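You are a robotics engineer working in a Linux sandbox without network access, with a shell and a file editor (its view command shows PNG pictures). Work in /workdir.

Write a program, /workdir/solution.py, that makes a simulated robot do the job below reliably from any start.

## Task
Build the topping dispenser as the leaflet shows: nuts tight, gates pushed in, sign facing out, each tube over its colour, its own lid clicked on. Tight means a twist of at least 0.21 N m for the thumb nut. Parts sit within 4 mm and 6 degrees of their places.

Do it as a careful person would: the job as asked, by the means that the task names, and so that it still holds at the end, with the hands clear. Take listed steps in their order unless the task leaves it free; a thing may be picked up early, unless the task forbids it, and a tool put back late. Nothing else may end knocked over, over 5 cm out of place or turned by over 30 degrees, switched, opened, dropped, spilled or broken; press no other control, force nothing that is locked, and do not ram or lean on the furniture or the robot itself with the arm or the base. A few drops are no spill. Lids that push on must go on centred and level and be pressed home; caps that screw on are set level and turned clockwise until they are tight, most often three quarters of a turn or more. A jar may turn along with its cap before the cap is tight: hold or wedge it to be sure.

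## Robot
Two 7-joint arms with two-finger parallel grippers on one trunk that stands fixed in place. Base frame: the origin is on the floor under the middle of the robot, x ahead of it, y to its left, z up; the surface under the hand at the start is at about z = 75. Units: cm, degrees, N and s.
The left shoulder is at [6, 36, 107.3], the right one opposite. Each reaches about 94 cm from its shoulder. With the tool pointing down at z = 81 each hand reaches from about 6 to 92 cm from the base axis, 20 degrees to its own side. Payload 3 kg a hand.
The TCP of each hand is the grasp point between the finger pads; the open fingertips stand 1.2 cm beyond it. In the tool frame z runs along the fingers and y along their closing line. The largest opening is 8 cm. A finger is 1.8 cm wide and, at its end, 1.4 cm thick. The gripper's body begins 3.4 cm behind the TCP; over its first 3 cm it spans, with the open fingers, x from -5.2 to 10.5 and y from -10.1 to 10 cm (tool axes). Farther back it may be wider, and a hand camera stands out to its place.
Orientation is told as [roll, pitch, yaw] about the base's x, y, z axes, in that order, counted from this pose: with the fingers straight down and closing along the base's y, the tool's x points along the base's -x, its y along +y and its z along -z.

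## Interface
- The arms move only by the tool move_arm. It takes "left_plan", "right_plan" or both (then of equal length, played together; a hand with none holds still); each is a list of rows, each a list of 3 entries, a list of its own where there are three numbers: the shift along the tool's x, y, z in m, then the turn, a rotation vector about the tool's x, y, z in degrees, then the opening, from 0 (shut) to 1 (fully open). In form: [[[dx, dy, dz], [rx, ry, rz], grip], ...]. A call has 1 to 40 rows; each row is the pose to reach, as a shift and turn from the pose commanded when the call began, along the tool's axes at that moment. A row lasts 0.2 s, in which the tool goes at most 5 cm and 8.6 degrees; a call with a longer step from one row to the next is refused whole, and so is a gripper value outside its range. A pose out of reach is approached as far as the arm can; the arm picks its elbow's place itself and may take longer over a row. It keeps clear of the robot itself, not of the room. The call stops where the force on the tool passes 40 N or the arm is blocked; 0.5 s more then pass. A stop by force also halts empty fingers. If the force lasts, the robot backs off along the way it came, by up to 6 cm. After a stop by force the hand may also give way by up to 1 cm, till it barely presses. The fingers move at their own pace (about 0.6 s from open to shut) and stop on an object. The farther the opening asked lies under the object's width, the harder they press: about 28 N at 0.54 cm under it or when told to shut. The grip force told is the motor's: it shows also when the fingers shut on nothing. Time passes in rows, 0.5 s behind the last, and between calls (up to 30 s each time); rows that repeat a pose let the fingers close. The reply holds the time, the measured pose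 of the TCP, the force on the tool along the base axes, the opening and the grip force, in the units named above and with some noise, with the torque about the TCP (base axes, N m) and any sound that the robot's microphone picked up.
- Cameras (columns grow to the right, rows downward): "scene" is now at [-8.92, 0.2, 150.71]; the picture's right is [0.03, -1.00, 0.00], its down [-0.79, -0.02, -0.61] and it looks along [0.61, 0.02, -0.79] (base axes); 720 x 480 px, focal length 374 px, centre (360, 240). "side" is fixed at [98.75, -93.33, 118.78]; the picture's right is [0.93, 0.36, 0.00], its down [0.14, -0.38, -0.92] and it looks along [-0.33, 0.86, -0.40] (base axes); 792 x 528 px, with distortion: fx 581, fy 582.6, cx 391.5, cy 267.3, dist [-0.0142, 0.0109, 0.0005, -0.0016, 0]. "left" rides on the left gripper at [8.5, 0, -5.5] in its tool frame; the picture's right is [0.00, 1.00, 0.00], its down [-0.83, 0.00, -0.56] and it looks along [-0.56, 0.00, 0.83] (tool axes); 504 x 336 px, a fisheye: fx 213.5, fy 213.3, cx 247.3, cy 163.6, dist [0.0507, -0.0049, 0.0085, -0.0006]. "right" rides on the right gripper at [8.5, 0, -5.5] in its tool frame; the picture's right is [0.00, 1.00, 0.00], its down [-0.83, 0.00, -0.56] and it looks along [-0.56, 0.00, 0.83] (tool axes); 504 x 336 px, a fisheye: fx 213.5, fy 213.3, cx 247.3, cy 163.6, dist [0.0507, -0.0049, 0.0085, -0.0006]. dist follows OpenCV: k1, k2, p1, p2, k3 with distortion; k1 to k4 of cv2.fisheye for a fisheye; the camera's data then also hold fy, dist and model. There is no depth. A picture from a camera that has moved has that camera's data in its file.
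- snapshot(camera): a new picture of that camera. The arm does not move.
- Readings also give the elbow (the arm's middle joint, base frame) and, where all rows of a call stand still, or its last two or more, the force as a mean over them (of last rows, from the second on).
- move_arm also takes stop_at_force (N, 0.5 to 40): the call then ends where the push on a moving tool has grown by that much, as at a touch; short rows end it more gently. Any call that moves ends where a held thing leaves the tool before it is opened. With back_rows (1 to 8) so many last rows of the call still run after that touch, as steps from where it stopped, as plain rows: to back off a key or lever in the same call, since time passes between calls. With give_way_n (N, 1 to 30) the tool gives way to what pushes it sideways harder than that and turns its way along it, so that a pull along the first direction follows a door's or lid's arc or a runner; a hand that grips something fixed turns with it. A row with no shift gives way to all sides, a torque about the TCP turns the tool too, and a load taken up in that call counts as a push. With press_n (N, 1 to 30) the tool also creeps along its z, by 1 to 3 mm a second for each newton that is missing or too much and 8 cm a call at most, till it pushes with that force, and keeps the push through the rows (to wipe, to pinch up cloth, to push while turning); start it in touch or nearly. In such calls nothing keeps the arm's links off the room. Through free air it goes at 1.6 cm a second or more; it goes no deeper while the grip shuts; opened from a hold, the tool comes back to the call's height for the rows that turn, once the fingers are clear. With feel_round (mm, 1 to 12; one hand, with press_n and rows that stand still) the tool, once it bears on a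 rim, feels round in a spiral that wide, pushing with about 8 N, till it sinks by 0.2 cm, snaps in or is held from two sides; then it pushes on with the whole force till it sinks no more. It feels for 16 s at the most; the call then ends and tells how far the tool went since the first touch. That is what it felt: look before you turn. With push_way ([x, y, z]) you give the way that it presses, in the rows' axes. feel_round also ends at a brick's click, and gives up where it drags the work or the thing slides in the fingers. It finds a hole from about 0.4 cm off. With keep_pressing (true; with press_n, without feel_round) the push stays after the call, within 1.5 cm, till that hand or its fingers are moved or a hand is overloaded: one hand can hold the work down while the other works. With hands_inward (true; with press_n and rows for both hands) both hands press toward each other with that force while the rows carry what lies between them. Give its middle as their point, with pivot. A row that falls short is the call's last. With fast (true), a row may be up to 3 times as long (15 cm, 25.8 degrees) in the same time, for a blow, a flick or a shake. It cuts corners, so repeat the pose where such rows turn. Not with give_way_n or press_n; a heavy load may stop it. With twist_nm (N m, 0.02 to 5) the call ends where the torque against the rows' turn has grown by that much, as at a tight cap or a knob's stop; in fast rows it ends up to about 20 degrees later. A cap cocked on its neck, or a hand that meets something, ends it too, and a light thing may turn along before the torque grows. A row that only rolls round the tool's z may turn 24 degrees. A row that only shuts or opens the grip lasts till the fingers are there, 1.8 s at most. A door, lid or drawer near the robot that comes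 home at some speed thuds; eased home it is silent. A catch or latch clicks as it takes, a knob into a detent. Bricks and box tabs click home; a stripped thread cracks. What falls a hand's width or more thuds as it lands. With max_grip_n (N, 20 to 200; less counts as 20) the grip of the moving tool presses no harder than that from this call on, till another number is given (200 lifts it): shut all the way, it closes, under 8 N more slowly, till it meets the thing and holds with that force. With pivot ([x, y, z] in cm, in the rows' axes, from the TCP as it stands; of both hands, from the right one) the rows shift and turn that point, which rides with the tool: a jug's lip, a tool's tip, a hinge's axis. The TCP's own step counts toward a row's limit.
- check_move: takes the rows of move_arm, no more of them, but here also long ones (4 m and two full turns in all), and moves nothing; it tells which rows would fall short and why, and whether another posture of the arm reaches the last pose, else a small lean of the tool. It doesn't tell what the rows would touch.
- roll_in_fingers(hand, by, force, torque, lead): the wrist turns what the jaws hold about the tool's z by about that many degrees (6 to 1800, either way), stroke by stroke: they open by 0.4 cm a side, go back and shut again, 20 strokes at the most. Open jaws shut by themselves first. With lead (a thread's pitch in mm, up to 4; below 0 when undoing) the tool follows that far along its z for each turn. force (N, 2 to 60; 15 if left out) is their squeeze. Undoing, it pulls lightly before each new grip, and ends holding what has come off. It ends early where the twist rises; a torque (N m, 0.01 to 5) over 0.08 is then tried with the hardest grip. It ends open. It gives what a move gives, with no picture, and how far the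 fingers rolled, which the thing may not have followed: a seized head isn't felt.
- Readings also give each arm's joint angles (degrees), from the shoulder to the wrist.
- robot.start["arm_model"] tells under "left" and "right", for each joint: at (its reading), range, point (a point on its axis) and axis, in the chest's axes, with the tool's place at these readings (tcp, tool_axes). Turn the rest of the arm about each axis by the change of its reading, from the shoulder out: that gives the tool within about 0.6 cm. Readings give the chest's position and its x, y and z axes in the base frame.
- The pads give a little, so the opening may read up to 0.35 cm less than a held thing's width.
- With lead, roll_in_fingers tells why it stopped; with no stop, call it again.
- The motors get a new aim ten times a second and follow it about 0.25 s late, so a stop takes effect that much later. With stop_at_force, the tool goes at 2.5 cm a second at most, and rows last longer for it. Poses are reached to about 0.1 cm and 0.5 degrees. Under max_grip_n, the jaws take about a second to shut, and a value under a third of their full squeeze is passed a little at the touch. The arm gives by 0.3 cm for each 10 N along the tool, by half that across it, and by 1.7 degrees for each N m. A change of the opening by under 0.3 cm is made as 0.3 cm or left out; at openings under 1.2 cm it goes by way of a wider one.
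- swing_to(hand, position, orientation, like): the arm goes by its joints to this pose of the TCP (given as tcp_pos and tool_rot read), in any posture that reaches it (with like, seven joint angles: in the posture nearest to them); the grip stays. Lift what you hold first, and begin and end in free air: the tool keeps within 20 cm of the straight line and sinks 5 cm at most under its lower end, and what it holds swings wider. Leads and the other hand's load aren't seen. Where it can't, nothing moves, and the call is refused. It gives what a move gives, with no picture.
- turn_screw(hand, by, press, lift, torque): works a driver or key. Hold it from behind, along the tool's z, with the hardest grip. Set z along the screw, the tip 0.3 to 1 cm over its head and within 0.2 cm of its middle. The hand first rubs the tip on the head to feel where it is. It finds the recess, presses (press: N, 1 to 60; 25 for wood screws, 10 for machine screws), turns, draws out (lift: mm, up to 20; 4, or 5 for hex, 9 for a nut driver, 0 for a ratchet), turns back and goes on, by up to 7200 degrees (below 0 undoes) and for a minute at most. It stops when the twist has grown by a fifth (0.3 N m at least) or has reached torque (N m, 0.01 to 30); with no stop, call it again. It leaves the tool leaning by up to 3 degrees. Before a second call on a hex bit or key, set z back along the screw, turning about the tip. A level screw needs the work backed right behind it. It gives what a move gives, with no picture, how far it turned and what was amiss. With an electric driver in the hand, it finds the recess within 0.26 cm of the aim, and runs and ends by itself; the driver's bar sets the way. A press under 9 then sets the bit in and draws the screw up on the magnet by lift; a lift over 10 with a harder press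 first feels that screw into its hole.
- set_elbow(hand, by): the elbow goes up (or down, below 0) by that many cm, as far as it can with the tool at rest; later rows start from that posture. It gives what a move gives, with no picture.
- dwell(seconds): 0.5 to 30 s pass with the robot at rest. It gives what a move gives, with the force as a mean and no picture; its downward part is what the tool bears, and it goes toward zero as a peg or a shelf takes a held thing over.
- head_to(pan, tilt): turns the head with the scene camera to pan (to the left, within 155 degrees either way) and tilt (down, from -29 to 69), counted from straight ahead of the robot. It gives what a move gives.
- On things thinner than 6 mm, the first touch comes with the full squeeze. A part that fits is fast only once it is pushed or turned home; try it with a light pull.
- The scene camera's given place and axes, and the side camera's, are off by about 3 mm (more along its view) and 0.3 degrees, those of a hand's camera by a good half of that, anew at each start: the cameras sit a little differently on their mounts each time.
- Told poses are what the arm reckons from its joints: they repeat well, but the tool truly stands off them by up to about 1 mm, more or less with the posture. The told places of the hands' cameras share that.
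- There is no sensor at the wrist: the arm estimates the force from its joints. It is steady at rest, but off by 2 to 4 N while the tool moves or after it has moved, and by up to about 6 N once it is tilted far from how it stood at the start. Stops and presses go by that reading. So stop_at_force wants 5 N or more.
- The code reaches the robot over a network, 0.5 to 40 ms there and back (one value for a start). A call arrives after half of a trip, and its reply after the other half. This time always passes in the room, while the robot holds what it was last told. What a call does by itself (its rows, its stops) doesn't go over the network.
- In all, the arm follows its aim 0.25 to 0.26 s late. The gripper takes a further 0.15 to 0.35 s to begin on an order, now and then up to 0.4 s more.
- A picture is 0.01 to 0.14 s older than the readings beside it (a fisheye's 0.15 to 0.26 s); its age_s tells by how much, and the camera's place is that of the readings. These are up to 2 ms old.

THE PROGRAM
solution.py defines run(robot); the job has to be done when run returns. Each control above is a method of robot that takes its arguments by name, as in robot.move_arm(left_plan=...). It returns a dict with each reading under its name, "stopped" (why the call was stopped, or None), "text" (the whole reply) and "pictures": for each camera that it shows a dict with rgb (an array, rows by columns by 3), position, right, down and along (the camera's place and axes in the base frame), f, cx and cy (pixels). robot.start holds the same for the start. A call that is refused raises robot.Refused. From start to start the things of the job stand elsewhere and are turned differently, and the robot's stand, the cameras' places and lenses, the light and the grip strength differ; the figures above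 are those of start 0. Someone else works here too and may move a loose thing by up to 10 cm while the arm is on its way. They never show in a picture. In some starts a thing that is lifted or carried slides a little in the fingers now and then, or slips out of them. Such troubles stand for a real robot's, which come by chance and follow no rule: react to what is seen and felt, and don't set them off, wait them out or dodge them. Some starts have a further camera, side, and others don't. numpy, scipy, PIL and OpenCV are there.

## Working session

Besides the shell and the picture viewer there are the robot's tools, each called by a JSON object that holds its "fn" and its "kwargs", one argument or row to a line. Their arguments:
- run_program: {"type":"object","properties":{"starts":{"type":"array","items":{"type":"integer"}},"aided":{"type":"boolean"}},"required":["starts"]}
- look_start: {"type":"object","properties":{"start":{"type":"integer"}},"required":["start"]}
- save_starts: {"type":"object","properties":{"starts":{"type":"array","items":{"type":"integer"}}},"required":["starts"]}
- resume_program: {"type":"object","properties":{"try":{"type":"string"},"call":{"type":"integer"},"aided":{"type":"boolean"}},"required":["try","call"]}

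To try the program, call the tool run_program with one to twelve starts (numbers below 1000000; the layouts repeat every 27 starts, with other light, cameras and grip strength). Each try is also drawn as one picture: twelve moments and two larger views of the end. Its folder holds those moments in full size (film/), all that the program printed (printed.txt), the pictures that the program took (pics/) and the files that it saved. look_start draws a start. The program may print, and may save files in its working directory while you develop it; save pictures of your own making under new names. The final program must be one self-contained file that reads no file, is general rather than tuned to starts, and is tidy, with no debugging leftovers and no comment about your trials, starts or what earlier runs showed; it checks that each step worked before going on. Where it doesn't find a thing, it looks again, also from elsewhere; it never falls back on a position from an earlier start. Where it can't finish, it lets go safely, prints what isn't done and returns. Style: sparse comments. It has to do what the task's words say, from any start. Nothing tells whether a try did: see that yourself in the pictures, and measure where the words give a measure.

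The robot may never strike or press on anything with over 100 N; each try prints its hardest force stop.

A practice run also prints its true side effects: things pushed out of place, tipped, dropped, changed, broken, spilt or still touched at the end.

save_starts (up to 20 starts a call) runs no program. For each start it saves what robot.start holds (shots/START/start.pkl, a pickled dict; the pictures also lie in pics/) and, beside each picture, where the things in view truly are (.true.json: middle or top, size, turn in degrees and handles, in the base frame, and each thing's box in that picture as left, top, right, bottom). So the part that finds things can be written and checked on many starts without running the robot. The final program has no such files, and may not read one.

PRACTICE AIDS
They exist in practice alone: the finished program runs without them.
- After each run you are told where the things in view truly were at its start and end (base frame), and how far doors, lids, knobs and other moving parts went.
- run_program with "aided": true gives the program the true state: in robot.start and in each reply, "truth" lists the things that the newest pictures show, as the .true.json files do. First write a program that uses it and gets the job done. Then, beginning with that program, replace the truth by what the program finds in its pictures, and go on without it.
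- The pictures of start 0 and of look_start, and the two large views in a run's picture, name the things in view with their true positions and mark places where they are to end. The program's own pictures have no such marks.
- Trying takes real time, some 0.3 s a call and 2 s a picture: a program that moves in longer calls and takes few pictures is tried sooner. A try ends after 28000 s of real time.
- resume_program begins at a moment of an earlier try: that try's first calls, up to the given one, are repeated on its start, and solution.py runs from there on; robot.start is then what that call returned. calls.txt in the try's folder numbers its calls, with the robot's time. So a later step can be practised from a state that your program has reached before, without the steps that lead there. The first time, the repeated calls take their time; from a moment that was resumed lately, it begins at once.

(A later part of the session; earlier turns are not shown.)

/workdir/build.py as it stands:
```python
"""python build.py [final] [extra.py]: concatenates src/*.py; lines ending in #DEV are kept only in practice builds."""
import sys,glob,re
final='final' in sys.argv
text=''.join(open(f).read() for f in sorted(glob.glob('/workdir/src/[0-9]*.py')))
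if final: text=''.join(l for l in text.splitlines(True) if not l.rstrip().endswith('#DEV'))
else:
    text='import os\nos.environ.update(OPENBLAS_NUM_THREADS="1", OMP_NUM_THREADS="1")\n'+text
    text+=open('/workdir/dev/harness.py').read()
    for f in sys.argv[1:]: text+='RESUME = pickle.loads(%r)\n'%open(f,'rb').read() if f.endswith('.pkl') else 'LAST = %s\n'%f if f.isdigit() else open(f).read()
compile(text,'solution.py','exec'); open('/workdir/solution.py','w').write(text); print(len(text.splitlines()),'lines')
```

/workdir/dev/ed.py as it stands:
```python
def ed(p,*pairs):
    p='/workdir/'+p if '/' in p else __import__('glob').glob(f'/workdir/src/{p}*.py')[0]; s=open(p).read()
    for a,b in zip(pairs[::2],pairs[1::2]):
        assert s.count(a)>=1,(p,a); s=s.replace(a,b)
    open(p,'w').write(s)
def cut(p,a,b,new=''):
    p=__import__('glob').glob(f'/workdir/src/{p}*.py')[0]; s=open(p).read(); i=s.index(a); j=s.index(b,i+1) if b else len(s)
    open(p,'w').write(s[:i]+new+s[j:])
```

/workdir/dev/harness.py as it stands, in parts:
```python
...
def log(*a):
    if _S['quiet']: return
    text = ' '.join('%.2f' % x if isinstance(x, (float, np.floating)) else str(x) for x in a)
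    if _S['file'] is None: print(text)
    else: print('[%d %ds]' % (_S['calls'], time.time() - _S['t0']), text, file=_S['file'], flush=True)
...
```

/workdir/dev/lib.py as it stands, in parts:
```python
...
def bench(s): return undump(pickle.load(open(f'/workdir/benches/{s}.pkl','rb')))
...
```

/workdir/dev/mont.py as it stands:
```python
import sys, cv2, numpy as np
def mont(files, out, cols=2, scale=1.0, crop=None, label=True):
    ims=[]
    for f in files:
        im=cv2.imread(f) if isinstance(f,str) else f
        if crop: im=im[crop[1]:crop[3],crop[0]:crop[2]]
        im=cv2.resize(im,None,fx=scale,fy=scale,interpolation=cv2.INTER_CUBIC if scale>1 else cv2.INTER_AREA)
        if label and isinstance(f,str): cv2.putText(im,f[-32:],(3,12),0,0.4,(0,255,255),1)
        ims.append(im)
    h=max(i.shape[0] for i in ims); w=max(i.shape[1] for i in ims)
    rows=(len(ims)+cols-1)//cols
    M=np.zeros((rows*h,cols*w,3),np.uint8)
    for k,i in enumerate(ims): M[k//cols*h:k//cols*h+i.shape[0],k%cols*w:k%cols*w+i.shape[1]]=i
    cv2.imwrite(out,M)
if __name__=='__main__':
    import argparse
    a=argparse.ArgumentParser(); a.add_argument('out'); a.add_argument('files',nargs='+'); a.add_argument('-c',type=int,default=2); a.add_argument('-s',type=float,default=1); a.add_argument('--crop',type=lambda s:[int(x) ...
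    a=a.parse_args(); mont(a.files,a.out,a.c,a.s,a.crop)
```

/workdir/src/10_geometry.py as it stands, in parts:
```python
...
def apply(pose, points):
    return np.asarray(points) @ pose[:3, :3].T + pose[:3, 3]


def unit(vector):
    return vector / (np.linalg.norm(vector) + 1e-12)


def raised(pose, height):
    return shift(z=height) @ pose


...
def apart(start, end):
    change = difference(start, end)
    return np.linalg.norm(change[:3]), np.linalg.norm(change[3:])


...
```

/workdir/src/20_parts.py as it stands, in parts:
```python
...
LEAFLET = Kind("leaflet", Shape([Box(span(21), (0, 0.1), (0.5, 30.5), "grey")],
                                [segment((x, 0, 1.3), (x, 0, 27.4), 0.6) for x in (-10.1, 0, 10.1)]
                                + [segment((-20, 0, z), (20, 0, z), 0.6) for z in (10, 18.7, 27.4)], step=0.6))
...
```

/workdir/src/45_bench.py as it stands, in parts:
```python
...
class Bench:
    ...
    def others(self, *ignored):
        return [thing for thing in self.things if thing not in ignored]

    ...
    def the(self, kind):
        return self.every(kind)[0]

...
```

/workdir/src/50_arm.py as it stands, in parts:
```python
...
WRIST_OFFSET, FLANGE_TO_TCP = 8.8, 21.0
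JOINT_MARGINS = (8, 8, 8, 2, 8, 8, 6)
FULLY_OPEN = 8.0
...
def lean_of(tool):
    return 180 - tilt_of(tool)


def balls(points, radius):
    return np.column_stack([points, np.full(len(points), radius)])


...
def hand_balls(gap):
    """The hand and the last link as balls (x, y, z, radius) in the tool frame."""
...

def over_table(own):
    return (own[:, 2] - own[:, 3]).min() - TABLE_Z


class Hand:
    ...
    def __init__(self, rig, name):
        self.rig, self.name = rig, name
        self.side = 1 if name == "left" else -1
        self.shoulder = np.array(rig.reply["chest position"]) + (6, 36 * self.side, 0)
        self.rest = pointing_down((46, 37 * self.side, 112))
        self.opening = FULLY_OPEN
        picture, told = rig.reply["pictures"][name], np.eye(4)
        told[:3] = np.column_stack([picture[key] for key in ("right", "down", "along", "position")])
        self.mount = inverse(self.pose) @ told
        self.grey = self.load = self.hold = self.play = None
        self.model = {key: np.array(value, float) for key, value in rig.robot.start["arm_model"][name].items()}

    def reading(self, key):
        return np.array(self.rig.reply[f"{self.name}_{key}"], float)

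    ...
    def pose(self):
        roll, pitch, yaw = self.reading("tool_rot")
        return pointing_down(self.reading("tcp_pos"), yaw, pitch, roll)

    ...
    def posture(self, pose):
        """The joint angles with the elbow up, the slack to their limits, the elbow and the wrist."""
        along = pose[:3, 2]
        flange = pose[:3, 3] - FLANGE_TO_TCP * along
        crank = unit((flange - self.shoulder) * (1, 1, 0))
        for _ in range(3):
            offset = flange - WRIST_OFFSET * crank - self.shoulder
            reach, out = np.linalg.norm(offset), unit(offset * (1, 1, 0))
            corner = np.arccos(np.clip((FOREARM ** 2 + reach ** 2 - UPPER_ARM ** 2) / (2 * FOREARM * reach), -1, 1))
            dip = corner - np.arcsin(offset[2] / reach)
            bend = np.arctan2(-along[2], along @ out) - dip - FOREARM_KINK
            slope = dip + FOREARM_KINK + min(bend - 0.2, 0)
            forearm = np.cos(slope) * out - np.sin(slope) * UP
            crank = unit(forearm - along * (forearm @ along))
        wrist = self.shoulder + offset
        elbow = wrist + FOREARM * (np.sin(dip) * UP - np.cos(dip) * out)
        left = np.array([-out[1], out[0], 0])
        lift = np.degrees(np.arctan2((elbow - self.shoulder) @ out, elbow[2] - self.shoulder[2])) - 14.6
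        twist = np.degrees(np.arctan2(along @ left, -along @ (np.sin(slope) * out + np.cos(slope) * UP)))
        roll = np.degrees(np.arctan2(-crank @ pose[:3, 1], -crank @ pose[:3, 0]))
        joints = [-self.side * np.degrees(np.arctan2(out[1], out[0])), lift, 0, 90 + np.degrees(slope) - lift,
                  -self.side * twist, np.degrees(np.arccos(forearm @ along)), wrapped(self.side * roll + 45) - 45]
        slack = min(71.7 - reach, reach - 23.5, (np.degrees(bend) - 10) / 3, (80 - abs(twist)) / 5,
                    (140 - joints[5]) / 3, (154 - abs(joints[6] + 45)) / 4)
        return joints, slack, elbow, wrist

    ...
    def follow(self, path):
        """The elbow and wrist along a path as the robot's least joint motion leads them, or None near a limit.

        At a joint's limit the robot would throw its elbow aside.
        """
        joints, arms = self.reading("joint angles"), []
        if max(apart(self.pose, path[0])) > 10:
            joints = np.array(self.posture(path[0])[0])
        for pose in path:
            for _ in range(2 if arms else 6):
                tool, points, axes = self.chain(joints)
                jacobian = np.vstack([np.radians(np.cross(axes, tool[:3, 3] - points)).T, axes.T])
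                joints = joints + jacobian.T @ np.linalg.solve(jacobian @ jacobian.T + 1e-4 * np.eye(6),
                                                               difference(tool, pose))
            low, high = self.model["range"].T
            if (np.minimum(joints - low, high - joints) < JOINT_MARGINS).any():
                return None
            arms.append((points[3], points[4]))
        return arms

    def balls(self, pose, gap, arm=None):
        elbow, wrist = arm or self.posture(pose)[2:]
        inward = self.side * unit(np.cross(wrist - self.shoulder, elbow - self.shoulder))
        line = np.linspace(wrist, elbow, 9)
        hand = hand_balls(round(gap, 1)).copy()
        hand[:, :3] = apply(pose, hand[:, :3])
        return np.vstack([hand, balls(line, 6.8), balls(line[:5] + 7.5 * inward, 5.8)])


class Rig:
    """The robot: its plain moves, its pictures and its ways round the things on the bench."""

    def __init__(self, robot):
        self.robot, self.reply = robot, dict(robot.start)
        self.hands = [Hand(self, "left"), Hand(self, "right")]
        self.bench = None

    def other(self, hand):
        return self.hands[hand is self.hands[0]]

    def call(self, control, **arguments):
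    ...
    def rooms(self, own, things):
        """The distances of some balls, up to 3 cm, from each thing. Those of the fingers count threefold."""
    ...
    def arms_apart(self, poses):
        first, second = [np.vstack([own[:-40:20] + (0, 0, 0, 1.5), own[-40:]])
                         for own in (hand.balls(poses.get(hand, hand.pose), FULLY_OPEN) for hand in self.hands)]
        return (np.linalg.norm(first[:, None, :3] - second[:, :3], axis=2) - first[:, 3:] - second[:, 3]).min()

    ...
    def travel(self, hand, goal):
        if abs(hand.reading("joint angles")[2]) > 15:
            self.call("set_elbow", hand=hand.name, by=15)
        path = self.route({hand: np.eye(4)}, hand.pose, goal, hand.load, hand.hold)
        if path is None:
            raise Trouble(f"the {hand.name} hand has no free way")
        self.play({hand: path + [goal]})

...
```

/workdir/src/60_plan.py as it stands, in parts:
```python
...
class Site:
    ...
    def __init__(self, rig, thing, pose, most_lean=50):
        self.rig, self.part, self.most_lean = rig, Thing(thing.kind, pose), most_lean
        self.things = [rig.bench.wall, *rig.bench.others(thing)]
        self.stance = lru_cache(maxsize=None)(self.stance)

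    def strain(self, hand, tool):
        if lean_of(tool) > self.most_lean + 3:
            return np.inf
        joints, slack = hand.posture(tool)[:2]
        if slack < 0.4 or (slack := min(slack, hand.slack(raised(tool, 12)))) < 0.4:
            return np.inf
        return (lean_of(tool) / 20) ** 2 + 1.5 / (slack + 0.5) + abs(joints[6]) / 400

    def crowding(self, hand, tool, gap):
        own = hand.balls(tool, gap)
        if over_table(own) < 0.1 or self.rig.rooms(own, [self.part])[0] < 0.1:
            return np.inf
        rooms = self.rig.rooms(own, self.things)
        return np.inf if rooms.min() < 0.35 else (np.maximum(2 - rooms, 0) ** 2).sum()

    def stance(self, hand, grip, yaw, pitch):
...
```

```bash
cd /workdir && cat src/70_handle.py src/90_run.py dev/harness.py
```

```text
# ---------------------------------------------------------------- handling parts

SURVEY = [(x, pitch, ys) for x, pitch in ((70, 0), (60, 15), (41, 20)) for ys in ((38, -12), (12, -38))]
IN_HAND = (0.1, 0.03, 0, 0, 0, 0)
SLID = (0.3, 0.03, 0.3, 1, 4, 0.5)
IN_PLACE = (0.12, 0.12, 0, 0, 0, 1)
ASKEW = (0.3, 0.3, 0.2, 3, 3, 3)


class Worker:
    """Looks at parts, takes them, puts them down and fits them."""

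    def __init__(self, robot):
        self.rig = Rig(robot)
        self.bench = self.planner = None

    def tour(self, height=107):
        """Takes pictures of the whole table with both hands, from above everything."""
        rig, views = self.rig, {hand: [] for hand in self.rig.hands}
        for hand in rig.hands:
            hand.opening = FULLY_OPEN
        rig.play({hand: between(hand.pose, raised(hand.pose, 108 - hand.pose[2, 3]), 3, 7) for hand in rig.hands})
        for x, pitch, ys in SURVEY:
            goals = {hand: pointing_down((x, y, height), 0, pitch) for hand, y in zip(rig.hands, ys)}
            rig.play({hand: between(hand.pose, goal, 3.5, 7) + [goal] for hand, goal in goals.items()})
            for hand in rig.hands:
                views[hand].append(rig.look(hand))
        return views

    def refit(self, thing, views, sigma=ON_TABLE, least=POSSIBLE):
        """Refines a thing's pose, but not its height, and tells whether it was seen where it is expected."""
        seen = examine(thing.kind, thing.pose, views, self.bench.others(thing), sigma, reach=15, starts=100)
        log("  refit", thing.kind.name, P(seen.pose), difference(thing.pose, seen.pose), seen.score)  #DEV
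        if seen.score < least:
            return False
        self.bench.relocate(thing, seen.pose)
        thing.score = seen.score
        return True

    def look_round(self, hand, point):
        """Views of a point from some sides."""
        views = []
        for yaw in (0, -70, 70):
            out = unit((point - hand.shoulder) * (1, 1, 0))
            heading = np.degrees(np.arctan2(out[1], out[0])) + yaw
            for back, pitch, height in itertools.product((0, 6, -8, 12, -16, 20), (0, 20), (20, 33)):
                pose = pointing_down((*(point - back * out)[:2], TABLE_Z + height), heading, pitch)
                own = hand.balls(pose, FULLY_OPEN)
                if (hand.slack(pose) > 1 and self.rig.rooms(own, [self.bench.wall, *self.bench.things]).min() > 2
                        and self.rig.route({hand: np.eye(4)}, hand.pose, pose)):
                    self.rig.travel(hand, pose)
                    views.append(self.rig.look(hand))
                    break
        return views

    def find_again(self, thing, hand):
        """Searches for a thing round its last place, then all over the table."""
        bench, centre = self.bench, thing.centre
        known = bench.others(thing, *bench.riders(thing))
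        reach = 14 + thing.kind.shape.radius
        views = [self.rig.look(hand)] + self.look_round(hand, centre)
        found = bench.search([thing.kind], views, known, (centre[:2] - reach, centre[:2] + reach))
        if not found or found[0].score < SURE:
            for each in self.rig.hands:
                self.rig.park(each)
            found += bench.search([thing.kind], sum(self.tour().values(), views), known)
        log("  found again", thing.kind.name, [(P(each.pose), each.score) for each in found])  #DEV
        if not found:
            raise Trouble(f"the {thing.kind.name} can't be found")
        bench.relocate(thing, max(found, key=lambda each: each.score).pose)

    def confirm(self, thing, hand):
        """Looks at a thing from where the hand is. Tells whether it is still about where it was."""
        before, view = thing.pose, self.rig.look(hand)
        for other in self.bench.others(thing):
            if other.kind in SMALL and not other.parent and np.linalg.norm(other.centre - thing.centre) < 13:
                self.refit(other, [view], least=SURE)
        if not self.refit(thing, [view], least=SEEN):
            self.find_again(thing, hand)
            return False
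        distance, angle = apart(before, thing.pose)
        return distance < 0.8 and (angle < 6 or not thing.kind.period)

    def take(self, thing, plan):
        """Takes a thing by the grasp that plan() gives, following it if it has been moved."""
        rig = self.rig
        for _ in range(4):
            grasp = plan()
            if grasp is None:
                raise Trouble(f"there is no way to take the {thing.kind.name}")
            hand, tool = grasp.hand, thing.pose @ grasp.take
            log(" take", thing.kind.name, P(thing.pose), hand.name, grasp.grip, "lean %.0f" % lean_of(tool), grasp.cost)  #DEV
            tips = over_table(hand.balls(tool, grasp.grip.width)) + TABLE_Z
            hover = apply(thing.pose, thing.kind.shape.skin)[:, 2].max() + 2.2 - tips
            rig.make_ready(hand)
            hand.opening = FULLY_OPEN
            rig.travel(hand, raised(tool, max(hover + 5, TABLE_Z + 12 - tips)))
            if self.confirm(thing, hand):
                rig.move(hand, raised(thing.pose @ grasp.take, hover), 1.5)
                if self.confirm(thing, hand):
                    break
        else:
            raise Trouble(f"the {thing.kind.name} can't be made out")
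        tool = thing.pose @ grasp.take
        rig.set_jaws(hand, grasp.grip.width + grasp.grip.play)
        rig.settle_at(hand, raised(tool, hover - 1.5))
        if rig.move(hand, tool, 0.35, stop_at_force=6) and apart(hand.pose, tool)[0] > 0.25:
            raise Trouble(f"the fingers met something over the {thing.kind.name}")
        rig.settle_at(hand, tool)
        rig.set_jaws(hand, 0)
        log("  gripped", hand.gap, hand.reading("grasp_force"), hand.reading("contact_force"), difference(tool, hand.pose))  #DEV
        if not -min(0.5, 0.8 * grasp.grip.width) < hand.gap - grasp.grip.width < 0.3:
            rig.set_jaws(hand, max(hand.gap + 0.6, grasp.grip.width + grasp.grip.play))
            raise Trouble(f"the {thing.kind.name} wasn't gripped well")
        hand.load, hand.hold, hand.play = thing, grasp.hold, grasp.grip.play
        rig.move(hand, raised(tool, 3), 0.6)
        return grasp

    def check_hold(self, hand, view):
        """Measures how the load lies in the fingers."""
        firm, slid = [fit(hand.load.kind.shape, hand.hold, [view.in_tool_frame()], sigma, (), reach,
                          inverse(hand.hold)[:3, 3], 12 * reach) for sigma, reach in ((IN_HAND, 6), (SLID, 24))]
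        log("  hold", difference(hand.hold, firm[0])[:2], firm[1], difference(hand.hold, slid[0]), slid[1], "gap", hand.gap)  #DEV
        hold, score = slid if slid[1] > firm[1] + 0.08 else firm
        hand.hold, hand.load.pose = hold, hand.pose @ hold

    def release(self, hand):
        hand.load = None
        self.rig.set_jaws(hand, hand.gap + 0.2 + min(hand.play, 1))
        self.rig.move(hand, raised(hand.pose, 4), 0.8)

    def put_down(self, hand, goal):
        rig, thing = self.rig, hand.load
        rig.travel(hand, raised(goal @ inverse(hand.hold), 3))
        self.check_hold(hand, rig.look(hand))
        tool = goal @ inverse(hand.hold)
        if not rig.move(hand, raised(tool, 0.4), 0.4, stop_at_force=6):
            rig.move(hand, raised(tool, -0.1), 0.15, stop_at_force=6)
        if hand.pose[2, 3] > tool[2, 3] + 0.8:
            raise Trouble(f"something is in the way under the {thing.kind.name}")
        self.release(hand)
        self.bench.relocate(thing, goal)

    def relay(self, thing, plan):
        grasp = self.take(thing, plan)
        self.put_down(grasp.hand, grasp.goal)

    def aim(self, hand, seat):
        """Brings the load to the mouth of its seat, looking at both on the way."""
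        rig, stand = self.rig, self.bench.the(STAND)
        rig.travel(hand, raised(seat.pose(seat.depth + 1.5) @ inverse(hand.hold), 6))
        view = rig.look(hand)
        self.check_hold(hand, view)
        if hand.load.kind is not TRAY:
            if not self.refit(stand, [view]):
                raise Trouble("the stand isn't where it was")
            self.refit(seat.parent, [view], IN_PLACE)
        rig.move(hand, raised(seat.pose(seat.depth + 1.5) @ inverse(hand.hold), 1.5), 1)
        views = [view, rig.look(hand)]
        self.check_hold(hand, views[-1])
        if hand.load.kind is not TRAY:
            self.refit(seat.parent, views, IN_PLACE)
        rig.move(hand, seat.pose(seat.depth + 0.8) @ inverse(hand.hold), 0.5)
        rig.settle_at(hand, seat.pose(seat.depth + 0.4) @ inverse(hand.hold))

    def shortfall(self, hand, seat):
        return (seat.pose() - hand.load.pose)[:3, 3] @ seat.way

    def slide_in(self, hand, seat):
        rig = self.rig
        rig.move(hand, seat.pose(-0.3) @ inverse(hand.hold), 0.15, stop_at_force=7)
        log("  short", self.shortfall(hand, seat))  #DEV
        if self.shortfall(hand, seat) > 0.2:
            before = hand.pose  #DEV
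            rig.play({hand: [hand.pose] * 3}, press_n=10, feel_round=4,
                     push_way=(seat.way @ hand.pose[:3, :3]).tolist())
            log("  felt", self.shortfall(hand, seat), difference(np.eye(4), inverse(before) @ hand.pose))  #DEV
        if self.shortfall(hand, seat) > 0.2:
            raise Trouble(f"the {hand.load.kind.name} doesn't go home")
        self.release(hand)

    def screw_on(self, hand, seat):
        rig = self.rig
        rig.move(hand, seat.pose() @ inverse(hand.hold), 0.12, stop_at_force=6)
        log("  short", self.shortfall(hand, seat))  #DEV
        hand.load = None
        for _ in range(2):
            rig.call("roll_in_fingers", hand=hand.name, by=1800, force=20, torque=0.3, lead=1.25)
        hand.opening = hand.gap
        self.release(hand)

    def press_on(self, hand, seat):
        rig = self.rig
        rig.move(hand, seat.pose(-0.3) @ inverse(hand.hold), 0.15, stop_at_force=6)
        log("  short", self.shortfall(hand, seat))  #DEV
        rig.play({hand: [hand.pose] * 3}, press_n=28, feel_round=3, push_way=(seat.way @ hand.pose[:3, :3]).tolist())
        log("  felt", self.shortfall(hand, seat))  #DEV
        self.release(hand)

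    def install(self, things, seat, finish, most_lean=20):
        """Fits the handiest of some like parts and returns it."""
        planner = self.planner

        def target(thing):
            return planner.site(thing, seat.pose(), most_lean)

        def direct(thing):
            return planner.grasp(planner.site(thing), target(thing))

        grasps = {thing: direct(thing) for thing in things}
        thing = min(things, key=lambda each: grasps[each].cost if grasps[each] else np.inf)
        for _ in range(3):
            if not direct(thing):
                self.relay(thing, lambda: planner.stopover(thing, target(thing)))
        hand = self.take(thing, lambda: direct(thing)).hand
        self.aim(hand, seat)
        finish(hand, seat)
        thing.pose, thing.parent = seat.pose(), seat.parent
        seen = examine(thing.kind, thing.pose, [self.rig.look(hand)], self.bench.others(thing), ASKEW, reach=15, starts=100)
        log("  seated", difference(thing.pose, seen.pose), seen.score)  #DEV
        return thing


# ---------------------------------------------------------------- the leaflet's steps

COLUMNS = (-1, 0, 1)


class Builder(Worker):
    def __init__(self, robot):
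        super().__init__(robot)
        self.fitted = {}

    def survey(self):
        tour = self.tour()
        for hand, views in tour.items():
            align_with_fingertips(views)
            hand.mount = inverse(views[0].tool) @ views[0].pose
            hand.grey = np.median([view.grey for view in views], axis=0)
            for view in views:
                view.grey = hand.grey
        views = sum(tour.values(), [])
        bench = Bench(views)
        bench.things += bench.search(LARGE + SMALL, views, bench.things)
        self.bench = self.rig.bench = bench
        self.planner = Planner(self.rig)
        bench.things.append(Thing(SIGN, bench.the(HOLDER).pose @ IN_HOLDER, parent=bench.the(HOLDER)))
        for hand, own in tour.items():
            self.rig.make_ready(hand)
            own += self.look_round(hand, bench.the(STAND).centre + (0, 10 * hand.side, 0))
        views = sum(tour.values(), [])
        for thing in bench.every(*LARGE, *SMALL):
            self.refit(thing, views)
        calibrate(list(tour.values()), bench.things)
        for hand, own in tour.items():
            log("mount", difference(np.eye(4), inverse(hand.mount) @ inverse(own[0].tool) @ own[0].pose), len(own))  #DEV
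            hand.mount = inverse(own[0].tool) @ own[0].pose
        tubes = sorted(bench.every(TUBE), key=lambda tube: pinkness(tube, views, bench.things))
        for tube, flavour in zip(tubes, ("green", "brown", "pink")):
            tube.flavour = flavour

    def fit(self, kind, place, parent, offset, depth, finish=None, axis=(0, 0, -1), most_lean=20):
        parent = self.bench.the(STAND) if parent is STAND else self.fitted[parent]
        loose = [thing for thing in self.bench.every(kind)
                 if not thing.parent and thing.flavour in (None, FLAVOURS[place + 1])]
        seat = Seat(parent, shift(*offset), depth, axis)
        self.fitted[kind, place] = self.install(loose, seat, finish or self.slide_in, most_lean)

    def steps(self):
        def step(kind, *arguments, **options):
            return kind.name, partial(self.fit, kind, *arguments, **options)

        return [("finding the parts", self.survey),
                step(TRAY, 0, STAND, (0, ROW_Y, BASE_TOP), 0.4),
                *[step(CUP, k, (TRAY, 0), (k * PITCH, 0, TRAY_FLOOR), 0.5) for k in COLUMNS],
                step(BRIDGE, 0, STAND, (0, ROW_Y, POST_TOP), 2.3),
                *[step(NUT, k, STAND, (k * POST_X, ROW_Y, BRIDGE_TOP), 1.1, self.screw_on, most_lean=0) for k in SIDES],
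                *[step(VALVE, k, (BRIDGE, 0), (k * PITCH, 0, -1), 2.2) for k in COLUMNS],
                *[step(GATE, k, (VALVE, k), (0, -0.65, 2.72), 5.03, axis=(0, 1, 0)) for k in COLUMNS],
                *[step(TUBE, k, (VALVE, k), (0, 0, 4.04), 1.46) for k in COLUMNS],
                *[step(LIDS[k + 1], k, (TUBE, k), (0, 0, 8.1), 1.1, self.press_on, most_lean=10) for k in COLUMNS]]

    def build(self):
        for name, step in self.steps():
            if skip(self, name): continue  #DEV
            step()


def run(robot):
    Builder(robot).build()


# ---- practice harness
import time, pickle, traceback
cv2.setNumThreads(1)
np.set_printoptions(suppress=True, linewidth=200, precision=2)
KINDS = {k.name: k for k in list(globals().values()) + LIDS if isinstance(k, Kind)}
_S = dict(file=None, t0=time.time(), calls=0, pics=0, quiet=False)
def log(*a):
    if _S['quiet']: return
    text = ' '.join('%.2f' % x if isinstance(x, (float, np.floating)) else str(x) for x in a)
    if _S['file'] is None: print(text)
    else: print('[%d %ds]' % (_S['calls'], time.time() - _S['t0']), text, file=_S['file'], flush=True)
def P(pose): return '(%.2f %.2f %.2f|%.1f t%.1f)' % (*pose[:3, 3], yaw_of(pose), tilt_of(pose))
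def dump(bench):
    if _S['file']:
        pickle.dump([(t.kind.name, t.pose, t.score, t.flavour) for t in [bench.table, bench.wall] + bench.things], open('bench_%04d.pkl' % _S['calls'], 'wb'))
def undump(rows):
    b = Bench.__new__(Bench); b.table, b.wall, *b.things = [Thing(KINDS[r[0]], np.array(r[1]), *r[2:4]) for r in rows]; return b
def overlay(v, things, s=2, box=None, gamma=.8):
    im = cv2.resize(np.clip(255 * (v.rgb[..., ::-1] / 255) ** gamma, 0, 255).astype('u1'), None, fx=s, fy=s, interpolation=cv2.INTER_CUBIC)
    v = copy.copy(v); v.carried = []
    for t in things:
        m = Matches(v, t.kind.shape, t.pose, 4, [(u.kind.shape, u.pose) for u in things if u is not t])
        tr = m.trust() / m.weight
        for p, w in zip(m.pixels, tr): cv2.circle(im, tuple(np.round((p + .5) * s - .5).astype(int).tolist()), 1 if s > 1 else 0, (0, 255, 0) if w > .4 else (0, 0, 255), -1)
    return im if box is None else im[box[1] * s:box[3] * s, box[0] * s:box[2] * s]
_call, _look = Rig.call, Rig.look
def _flush(rig):
    last = _S.pop('view', None)
    if last and _S['file']:
        n, v, hand, gap = last
        with open('views.pkl', 'ab') as f:
            pickle.dump(dict(call=n, pic=_S['pics'], hand=hand.name, tool=v.tool, mount=inverse(v.tool) @ v.pose, gap=gap, grey=v.grey,
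                things=[(t.kind.name, t.pose, t.score, t.flavour) for t in [rig.bench.table, rig.bench.wall] + rig.bench.things] if rig.bench else None), f)
def _logged(self, control, **a):
    _flush(self)
    r = _call(self, control, **a); _S['calls'] += 1
    extra = [l for l in r['text'].split('\n') if l and not l.startswith(('left_', 'right_', 'chest', 'head', 'clock'))]
    opts = {k: v for k, v in a.items() if not k.endswith('_plan')}
    if control != 'snapshot' and (r['stopped'] or opts):
        h = a.get('hand') or ('left' if 'left_plan' in a else 'right')
        log('   ', control, {k: np.round(v, 2).tolist() if isinstance(v, (list, float)) else v for k, v in opts.items()}, h, self.reply[h + '_tcp_pos'], 'F', self.reply[h + '_contact_force'], 'T', self.reply[h + '_ft_torque'], 'gap', self.reply[h + '_finger_gap'], ' | '.join(extra)[:400])
    elif any('sound' in l.lower() or 'heard' in l.lower() for l in extra): log('   ', control, ' | '.join(extra)[:300])
    return r
def _looked(self, hand):
    v = _look(self, hand); _S['pics'] += 1; _S['view'] = (_S['calls'], v, hand, hand.gap); return v
Rig.call, Rig.look = _logged, _looked
_run = run
def run(robot):
    _S['file'] = open('log.txt', 'w'); _S['t0'] = time.time(); _S['calls'] = _S['pics'] = 0
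    try: (globals().get('practice') or _run)(robot)
    except Exception: log(traceback.format_exc()); print(traceback.format_exc()[-600:])
    log('end; cpu', time.process_time())

def _state(b):
    T = [b.bench.table, b.bench.wall] + b.bench.things
    return dict(step=_S['step'], things=[(t.kind.name, t.pose, t.score, t.flavour, T.index(t.parent) if t.parent else None) for t in T], area=b.bench.area,
        fitted={(k.name, p): T.index(t) for (k, p), t in b.fitted.items()}, hands=[(h.mount, h.grey, h.opening, h.model) for h in b.rig.hands],
        rest={k: v for k, v in vars(b).items() if isinstance(v, np.ndarray)})
def restore(b, st):
    b.bench = b.rig.bench = undump(st['things']); b.bench.area = st['area']; b.planner = Planner(b.rig)
    T = [b.bench.table, b.bench.wall] + b.bench.things
    for t, r in zip(T, st['things']): t.parent = T[r[4]] if r[4] else None
    b.fitted = {(KINDS[k], p): T[i] for (k, p), i in st['fitted'].items()}
    for h, r in zip(b.rig.hands, st['hands']): h.mount, h.grey, h.opening, h.model = r
    vars(b).update(st['rest'])
def skip(b, name):
    _S['step'] = _S.get('step', -1) + 1
    st = globals().get('RESUME')
    if st and _S['step'] < st['step'] or _S['step'] > globals().get('LAST', 99): return True
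    if st and _S['step'] == st['step']: restore(b, st)
    log('STEP', _S['step'], name)
    if b.bench: pickle.dump(_state(b), open('state_%02d.pkl' % _S['step'], 'wb'))
    return False
```

```bash
cd /workdir && cat dev/lib.py dev/ed.py dev/lg.sh dev/ov.py /tmp/t4.py; ls dev runs
```

```text
import os; os.environ.update(OPENBLAS_NUM_THREADS="1")
import sys,glob,json,time; sys.path.insert(0,'/workdir/dev')
from cam import load
from mont import mont
for _f in sorted(glob.glob('/workdir/src/[0-9]*.py')): exec(compile(open(_f).read(),_f,'exec'))
exec(open('/workdir/dev/harness.py').read())
NAMES={'dispenser stand':STAND,'crumb tray':TRAY,'dispenser bridge':BRIDGE,'topping sign':SIGN,'topping cup':CUP,'valve body':VALVE,'slide gate':GATE,'chocolate chip tube':TUBE,'sprinkle tube':TUBE,'pistachio tube':TUBE}
def truth(s):
    th=[]
    for f in sorted(glob.glob(f'/workdir/shots/{s}/pics/*.true.json')):
        for t in json.load(open(f))['things']:
            if not any(u['name']==t['name'] and u.get('centre')==t.get('centre') for u in th): th.append(t)
    return th
MOUNT=shift(8.5,0,-5.5)@turn(y=-34.2)@turn(z=90)
def fview(f,gap=8.):
    p=load(f); told=np.eye(4); told[:3]=np.column_stack([p[k] for k in("right","down","along","position")])
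    m=shift(*([-.11,-.03,.03] if 'left' in f else [.04,.02,.06]))@MOUNT
    v=View(p,told@inverse(m),m,gap); v.name=f; return v
def sviews(s):
    vs=[fview(f) for f in sorted(glob.glob(f'/workdir/runs/008_start{s}/pics/*t.png')+glob.glob(f'/workdir/runs/01[01]_start{s}/pics/*t.png')) if '000_' not in f]
    for h in('left','right'):
        own=[v for v in vs if h in v.name]; align_with_fingertips(own); g=np.median([v.grey for v in own],0)
        for v in own: v.grey=g
    return vs
SS=(0,1,2,4,5,9,12,14,18,21,23,26)
def bench(s): return undump(pickle.load(open(f'/workdir/benches/{s}.pkl','rb')))
COL={'stand':(0,0,0),'crumb tray':(150,150,150),'bridge':(60,150,200),'cup':(200,200,200),'thumb nut':(40,40,40),'valve body':(200,120,80),'slide gate':(0,120,255),'tube':(160,60,160),'brown lid':(30,60,100),'pink lid':(180,130,255),'green lid':(40,170,40),'rack':(110,190,220),'leaflet':(215,235,215),'easel':(190,215,190),'table':(240,240,240),'wall':(100,100,100)}
def plot(b,title='',k=3.6,ghosts=()):
    c=b.table.pose[:2,3]; W,H=int(128*k),int(86*k); im=np.full((H,W,3),255,'u1')
    px=lambda p:np.round(np.stack([W/2-(p[...,1]-c[1])*k,H/2-(p[...,0]-c[0])*k],-1)).astype('i4')
    for t in [b.table,b.wall]+b.every(EASEL_FOOT)+[t for t in b.things if t.kind is not EASEL_FOOT]:
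        for h in t.kind.shape.hulls: cv2.fillConvexPoly(im,cv2.convexHull(px(apply(t.pose,h))),COL.get(t.kind.name,(0,0,220)))
        if t.kind is STAND: cv2.line(im,*map(tuple,px(apply(t.pose,[(-9,-5,0),(9,-5,0)])).tolist()),(255,255,255),1)
    for t in ghosts: cv2.polylines(im,[cv2.convexHull(px(apply(t.pose,t.kind.shape.hulls[0])))],True,(0,0,255))
    for y in(-36,36): cv2.circle(im,tuple(px(np.array([6,y])).tolist()),int(80*k),(255,180,180))
    cv2.putText(im,str(title),(20,18),0,.6,(0,0,255),2); return im
class FakeRobot:
    Refused=KeyError
    def __init__(s): s.start=pickle.load(open('/workdir/shots/0/start.pkl','rb'))
def offline(b):
    rig=Rig(FakeRobot()); rig.bench=b
    for h in rig.hands: rig.reply[h.name+'_tcp_pos']=h.rest[:3,3].tolist(); rig.reply[h.name+'_tool_rot']=[0,0,0]
    return rig,Planner(rig)
def records(run):
    d=glob.glob(f'/workdir/runs/{run}')[0]; out={}
    with open(d+'/views.pkl','rb') as f:
        while True:
            try: r=pickle.load(f)
            except EOFError: break
            r['dir']=d; out[r['call']]=r
    return out
def rview(r):
    fs=[f for f in sorted(glob.glob(r['dir']+'/pics/*t.png')) if '/000_' not in f]; fs.sort(key=lambda f:int(f.split('/')[-1].split('_')[0]))
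    v=View(load(fs[r['pic']-1]),r['tool'],r['mount'],r['gap'],r['grey']); v.name=fs[r['pic']-1]
    return v,(undump(r['things']) if r['things'] else None)
def grid(v,pose,axis,at,a0,a1,b0,b1,s,gamma=1.,tick=1.):
    i,j={'z':(0,1),'y':(0,2),'x':(1,2)}[axis]; a,b=np.meshgrid(np.arange(a0,a1,1/s),np.arange(b1,b0,-1/s)); Q=np.full(a.shape+(3,),float(at)); Q[...,i]=a; Q[...,j]=b
    im=cv2.remap(v.rgb[...,::-1].copy(),v.project(apply(pose,Q)).astype('f4'),None,cv2.INTER_CUBIC); im=(255*np.clip(im/255,0,1)**gamma).astype('u1')
    A,B=[np.arange(np.ceil(l/tick)*tick,h,tick) for l,h in((a0,a1),(b0,b1))]
    for a in A:
        for b in B: cv2.circle(im,(int(round((a-a0)*s)),int(round((b1-b)*s))),1,(0,0,255),-1)
        cv2.putText(im,'%g'%a,(int((a-a0)*s)-4,10),0,0.35,(0,0,255))
    for b in B: cv2.putText(im,'%g'%b,(0,int((b1-b)*s)+3),0,0.35,(0,0,255))
    return im
def ed(p,*pairs):
    p='/workdir/'+p if '/' in p else __import__('glob').glob(f'/workdir/src/{p}*.py')[0]; s=open(p).read()
    for a,b in zip(pairs[::2],pairs[1::2]):
        assert s.count(a)>=1,(p,a); s=s.replace(a,b)
    open(p,'w').write(s)
def cut(p,a,b,new=''):
    p=__import__('glob').glob(f'/workdir/src/{p}*.py')[0]; s=open(p).read(); i=s.index(a); j=s.index(b,i+1) if b else len(s)
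    open(p,'w').write(s[:i]+new+s[j:])
#!/bin/bash
# lg.sh folder [from-regex] : compact log
sed -E 's/(left|right) joints allow a turn about the tool.s z of: \[[^]]*\]( \| )?//g; s/; the commanded pose is now the measured one//; s/stops so far: [0-9]+ \| //; s/ +/ /g; s/Grip\(centre=//; s/, yaws=.*play=[0-9.]+\)//; s/stop_at_force/saf/; s/move_arm //; s/ [0-9]+s\]/]/; s/ T \[[^]]*\]//; s/stopped in row ([0-9]+) \([a-z ]+\): the force on the tool changed.*/TOUCH/; s/-?0\. /0 /g; s/([ [-])0\./\1./g; s/ t0.0//' $1/log.txt | sed -n "/${2:-.}/,\$p" | cut -c1-${W:-230}
exec(open('/workdir/dev/lib.py').read())
# ov.py run calls... [box=l,t,r,b] [s=2] [c=2] [raw=1]
o=dict(a.split('=') for a in sys.argv if '=' in a); R=records(sys.argv[1]); ims=[]
for c in [int(a) for a in sys.argv[2:] if '=' not in a]:
    v,b=rview(R[c]); im=overlay(v,[] if 'raw' in o else [t for t in b.things if np.linalg.norm(t.centre-v.eye)<float(o.get('d',35))],int(o.get('s',2)),eval(o.get('box','None')),float(o.get('g',.7)))
    cv2.putText(im,str(c),(5,18),0,.6,(0,255,255),2); ims.append(im)
mont(ims,'/tmp/m.png',min(len(ims),int(o.get('c',2))))
exec(open('/workdir/dev/lib.py').read())
from cam import proj
b=undump(pickle.load(open('runs/016_start16/state_04.pkl','rb'))['things']); rig,pl=offline(b)
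rig.reply.update(pickle.load(open('runs/017_start16/start.pkl','rb'))); h=rig.hands[1]
print(h.posture(h.pose)); T,pts,ax=h.chain(h.reading('joint angles')); print(pts)
L=b.the(LEAFLET); print(P(L.pose),apply(L.pose,[(-21,0,30.5),(21,0,30.5)]))
for arm in(None,(pts[3],pts[4])):
    own=h.balls(h.pose,6.5,arm); d=L.distance(own[:,:3])-own[:,3]; print(d.min(),d.argmin()-len(own),d[-14:])
ims=[]
for f in sorted(glob.glob('runs/017_start16/pics/1*_s*.png')):
    p=load(f); im=cv2.resize(p['rgb'][...,::-1],None,fx=1.3,fy=1.3)
    for q in own[-14:]:
        u=proj(p,q[:3])*1.3; cv2.circle(im,tuple(u.astype(int).tolist()),int(1.3*p['f']*q[3]/((q[:3]-p['position'])@p['along'])),(0,255,0))
    for q in apply(L.pose,L.kind.shape.creases[:,:3]): cv2.circle(im,tuple((proj(p,q)*1.3).astype(int).tolist()),0,(0,0,255))
    ims.append(im)
mont(ims,'/tmp/m.png',2)
dev:
acc.py
base0.py
calibrate_old.py
cam.py
d1.py
ed.py
harness.py
lg.sh
lib.py
m1.py
m2.py
measure.py
mem.py
mont.py
o1.py
o2.py
ortho0.py
ov.py
p1.py
survey.py
tips.py

runs:
003_start17
004_start17
005_start17
006_start5
007_start5
008_start0
008_start1
008_start12
008_start14
008_start18
008_start2
008_start21
008_start23
008_start26
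008_start4
008_start5
008_start9
009_start23
010_start10
010_start11
010_start13
010_start15
010_start3
010_start6
010_start7
010_start8
011_start16
011_start17
011_start19
011_start20
011_start22
011_start24
011_start25
012_start17
013_start10
014_start10
014_start20
015_start10
015_start20
016_start10
016_start16
017_start16
```

View /tmp/m.png

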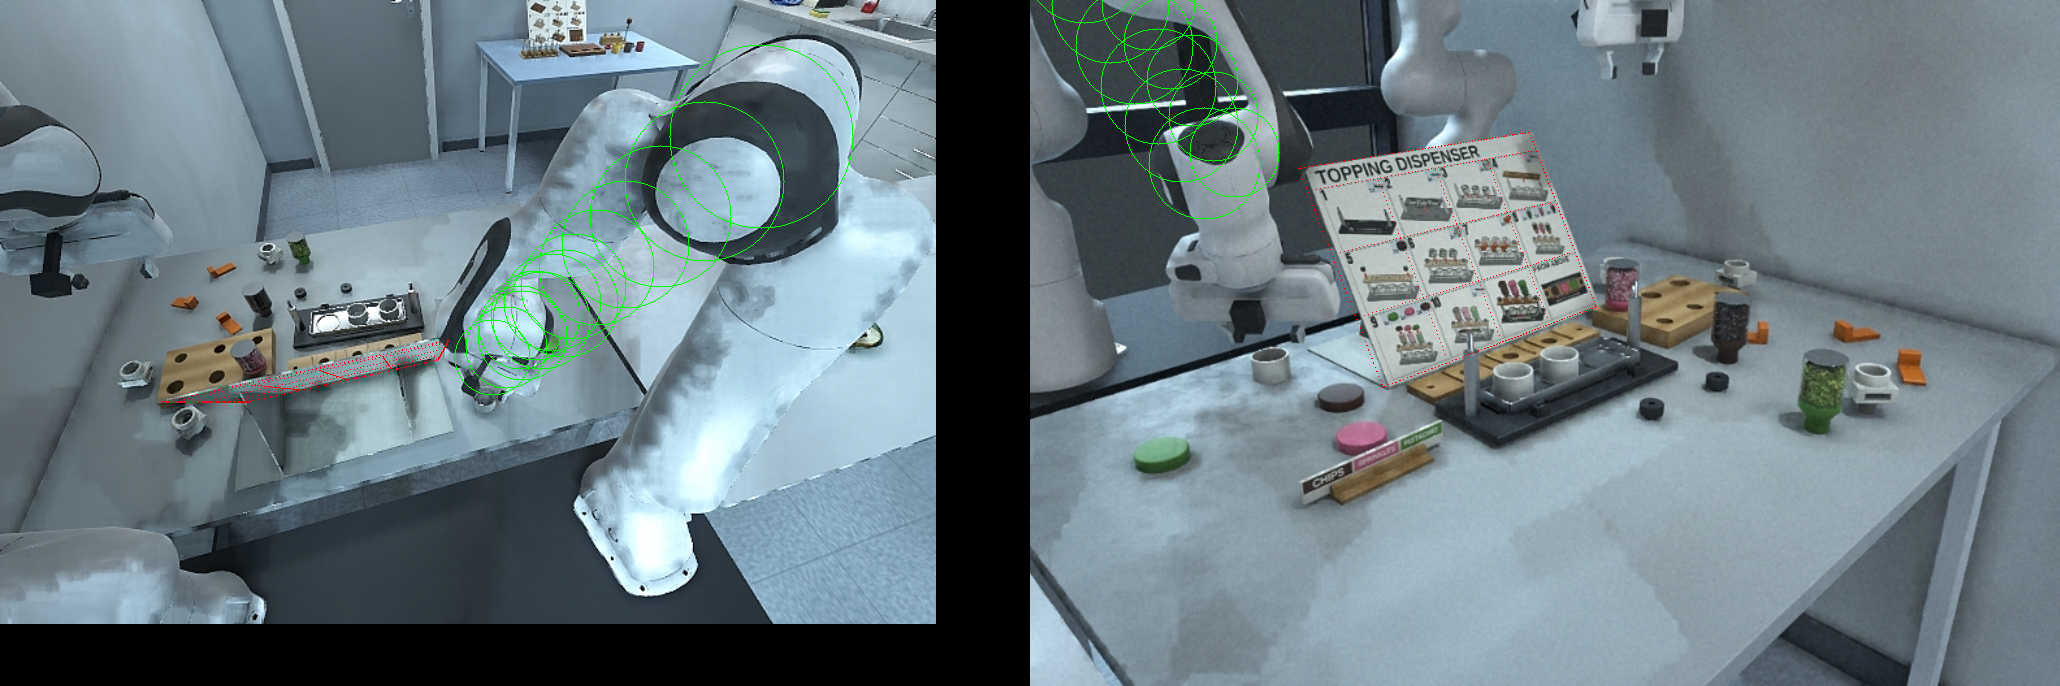

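View /workdir/start0/pics/000_side.png

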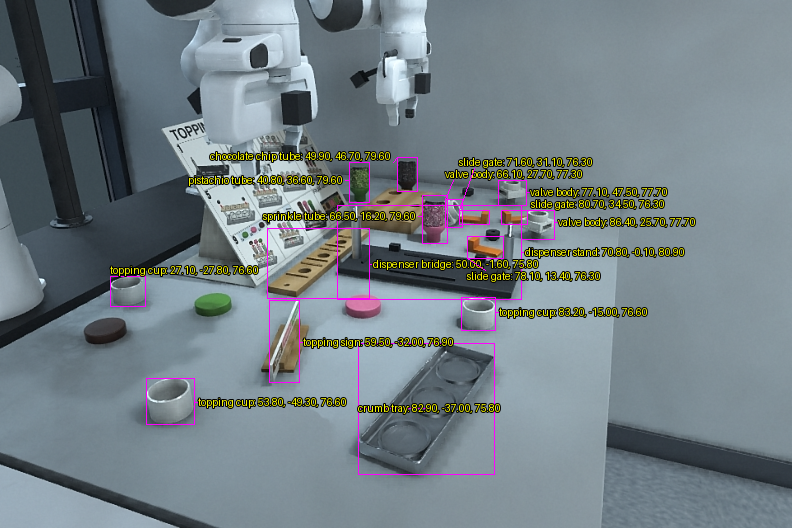

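```bash
cd /workdir && cat > /tmp/e.py <<'EOF'
exec(open('/workdir/dev/ed.py').read())
ed('50','"""The joint angles with the elbow up, the slack to their limits, the elbow and the wrist."""','"""The joint angles with the elbow up, the slack to their limits, and the elbow, wrist and forearm axis."""',
'return joints, slack, elbow, wrist','return joints, slack, (elbow, wrist, forearm)',
'"""The elbow and wrist along a path as the robot\'s least joint motion leads them, or None near a limit.','"""The arm\'s places along a path as the robot\'s least joint motion leads it, or None near a limit.',
'arms.append((points[3], points[4]))','arms.append((points[3], points[4], axes[4] * np.sign(axes[4] @ (points[4] - points[3]))))',
'JOINT_MARGINS =','''FOREARM_BALLS = np.array([(0, 0, 5.7), (0, 4, 5.7), (0, 8, 6), (5, 9, 4.8), (10, 8, 4.6), (15, 6.5, 5), (19, 3.5, 6.2),
                          (23, 0, 6.5), (29, 0, 6.5)])  # back from the wrist, toward the side link, radius
JOINT_MARGINS =''')
cut('50','        elbow, wrist = arm or','class Rig','''        elbow, wrist, forearm = arm or self.posture(pose)[2]
        aside = self.side * unit(np.cross(pose[:3, 2], forearm))
        link = np.column_stack([wrist + FOREARM_BALLS[:, :2] @ [-forearm, aside], FOREARM_BALLS[:, 2]])
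        hand = hand_balls(round(gap, 1)).copy()
        hand[:, :3] = apply(pose, hand[:, :3])
        return np.vstack([hand, link, balls([elbow], 10)])


''')
EOF
python /tmp/e.py && sed -i 's/for arm in(None,(pts\[3\],pts\[4\]))/for arm in(None,h.follow([h.pose])[0])/; s/own\[-14:\]/own[-36:]/' /tmp/t4.py && python /tmp/t4.py && python - <<'EOF'
exec(open('/workdir/dev/lib.py').read())
print(len(hand_balls(8.)))
im=cv2.imread('/tmp/m.png'); cv2.imwrite('/tmp/m.png',np.hstack([im[:450,380:940],im[:450,1030:1500]]))
EOF
```

```text
([np.float64(34.187632853095955), np.float64(1.1283417177936617), 0, np.float64(164.95191935993432), np.float64(49.21456290198099), np.float64(26.554441506409347), np.float64(32.108032120106145)], np.float64(2.6933131907933188), (array([ 13.32, -31.04, 138.73]), array([ 27.58, -21.35, 103.43]), array([ 0.2 ,  0.14, -0.97])))
[[  5.98 -36.01 107.29]
 [  5.98 -36.01 107.29]
 [  6.85 -35.33 138.87]
 [ 13.56 -30.53 138.58]
 [ 27.59 -20.55 103.29]
 [ 27.59 -20.55 103.29]
 [ 33.22 -19.5   90.67]]
(44.75 11.91 75.00|90.3 t30.0) [[ 29.61  -9.17 101.41]
 [ 29.39  32.83 101.41]]
-0.26840654588667423 -8 [11.59  9.77  7.82  5.85  6.81  3.18 -0.27  4.76  9.99 14.79 18.3  23.   28.57 36.22]
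-0.9736112122214831 -8 [11.59  9.77  7.82  5.85  5.99  2.36 -0.97  4.33  9.58 14.37 17.83 22.49 28.11 35.76]
1546
```

View /tmp/m.png

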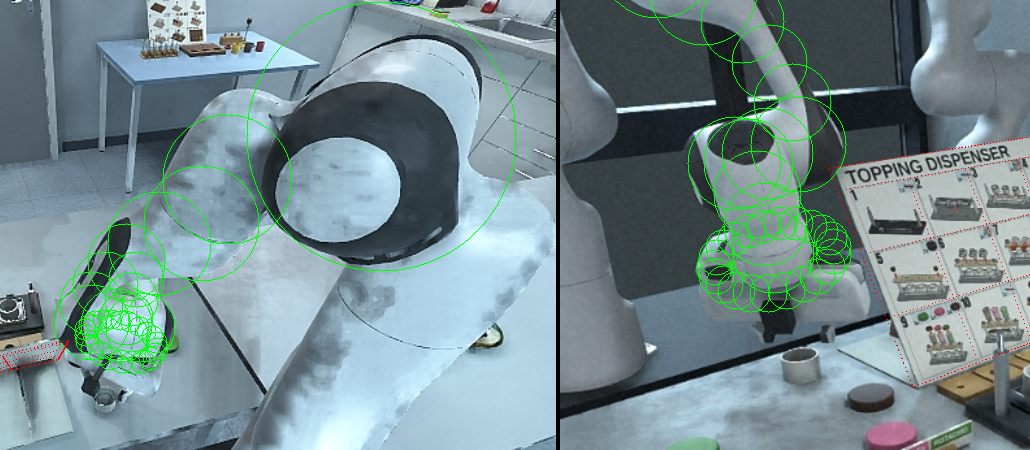

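```bash
cd /workdir && cat > /tmp/e.py <<'EOF'
exec(open('/workdir/dev/ed.py').read())
ed('60','''        self.things = [rig.bench.wall, *rig.bench.others(thing)]
''','''        self.things, self.tall = rig.bench.others(thing), [rig.bench.wall, rig.bench.the(LEAFLET)]
''',
'''        return (lean_of(tool) / 20) ** 2 + 1.5 / (slack + 0.5) + abs(joints[6]) / 400
''','''        failures = sum(np.less(apart(pose, tool), (3, 25)).all() for pose in hand.failures)
        return ((lean_of(tool) / 20) ** 2 + 1.5 / (slack + 0.5) + abs(joints[6]) / 400 + 3 * failures
                + max(-hand.side * tool[1, 3], 0) / 20)
''',
'''        return np.inf if rooms.min() < 0.35 else (np.maximum(2 - rooms, 0) ** 2).sum()
''','''        other = self.rig.other(hand)
        if rooms.min() < 0.35 or self.rig.arms_apart({hand: raised(tool, 12), other: other.rest}) < 3:
            return np.inf
        above = np.vstack([coarse(own) + (0, 0, height, 0) for height in range(0, 26, 3)])
        approach = self.rig.rooms(above, self.tall).min()
        return np.inf if approach < 0.2 else (np.maximum(2 - rooms, 0) ** 2).sum() + (3 - approach) ** 2 / 2
''')
ed('50','''def over_table(own):''','''def coarse(own):
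    """Fewer and larger balls for an arm."""
    return np.vstack([own[:-40:7] + (0, 0, 0, 0.5), own[-40:]])


def over_table(own):''',
'''        first, second = [np.vstack([own[:-40:20] + (0, 0, 0, 1.5), own[-40:]])
                         for own in (hand.balls(poses.get(hand, hand.pose), FULLY_OPEN) for hand in self.hands)]
''','''        first, second = [coarse(coarse(hand.balls(poses.get(hand, hand.pose), FULLY_OPEN))) for hand in self.hands]
''',
'''        self.grey = self.load = self.hold = self.play = None
''','''        self.grey = self.load = self.hold = self.play = None
        self.failures = []
''',
'''            self.call("set_elbow", hand=hand.name, by=15)
''','''            log("  elbow", hand.reading("joint angles"))  #DEV
            self.call("set_elbow", hand=hand.name, by=15)
            log("  elbow", hand.reading("joint angles"))  #DEV
''')
EOF
python /tmp/e.py && python build.py runs/016_start10/state_03.pkl 7 && grep STEP runs/016_start10/log.txt
```

```text
1847 lines
[0 0s] STEP 0 finding the parts
[33 91s] STEP 1 crumb tray
[58 131s] STEP 2 cup
[84 176s] STEP 3 cup
```

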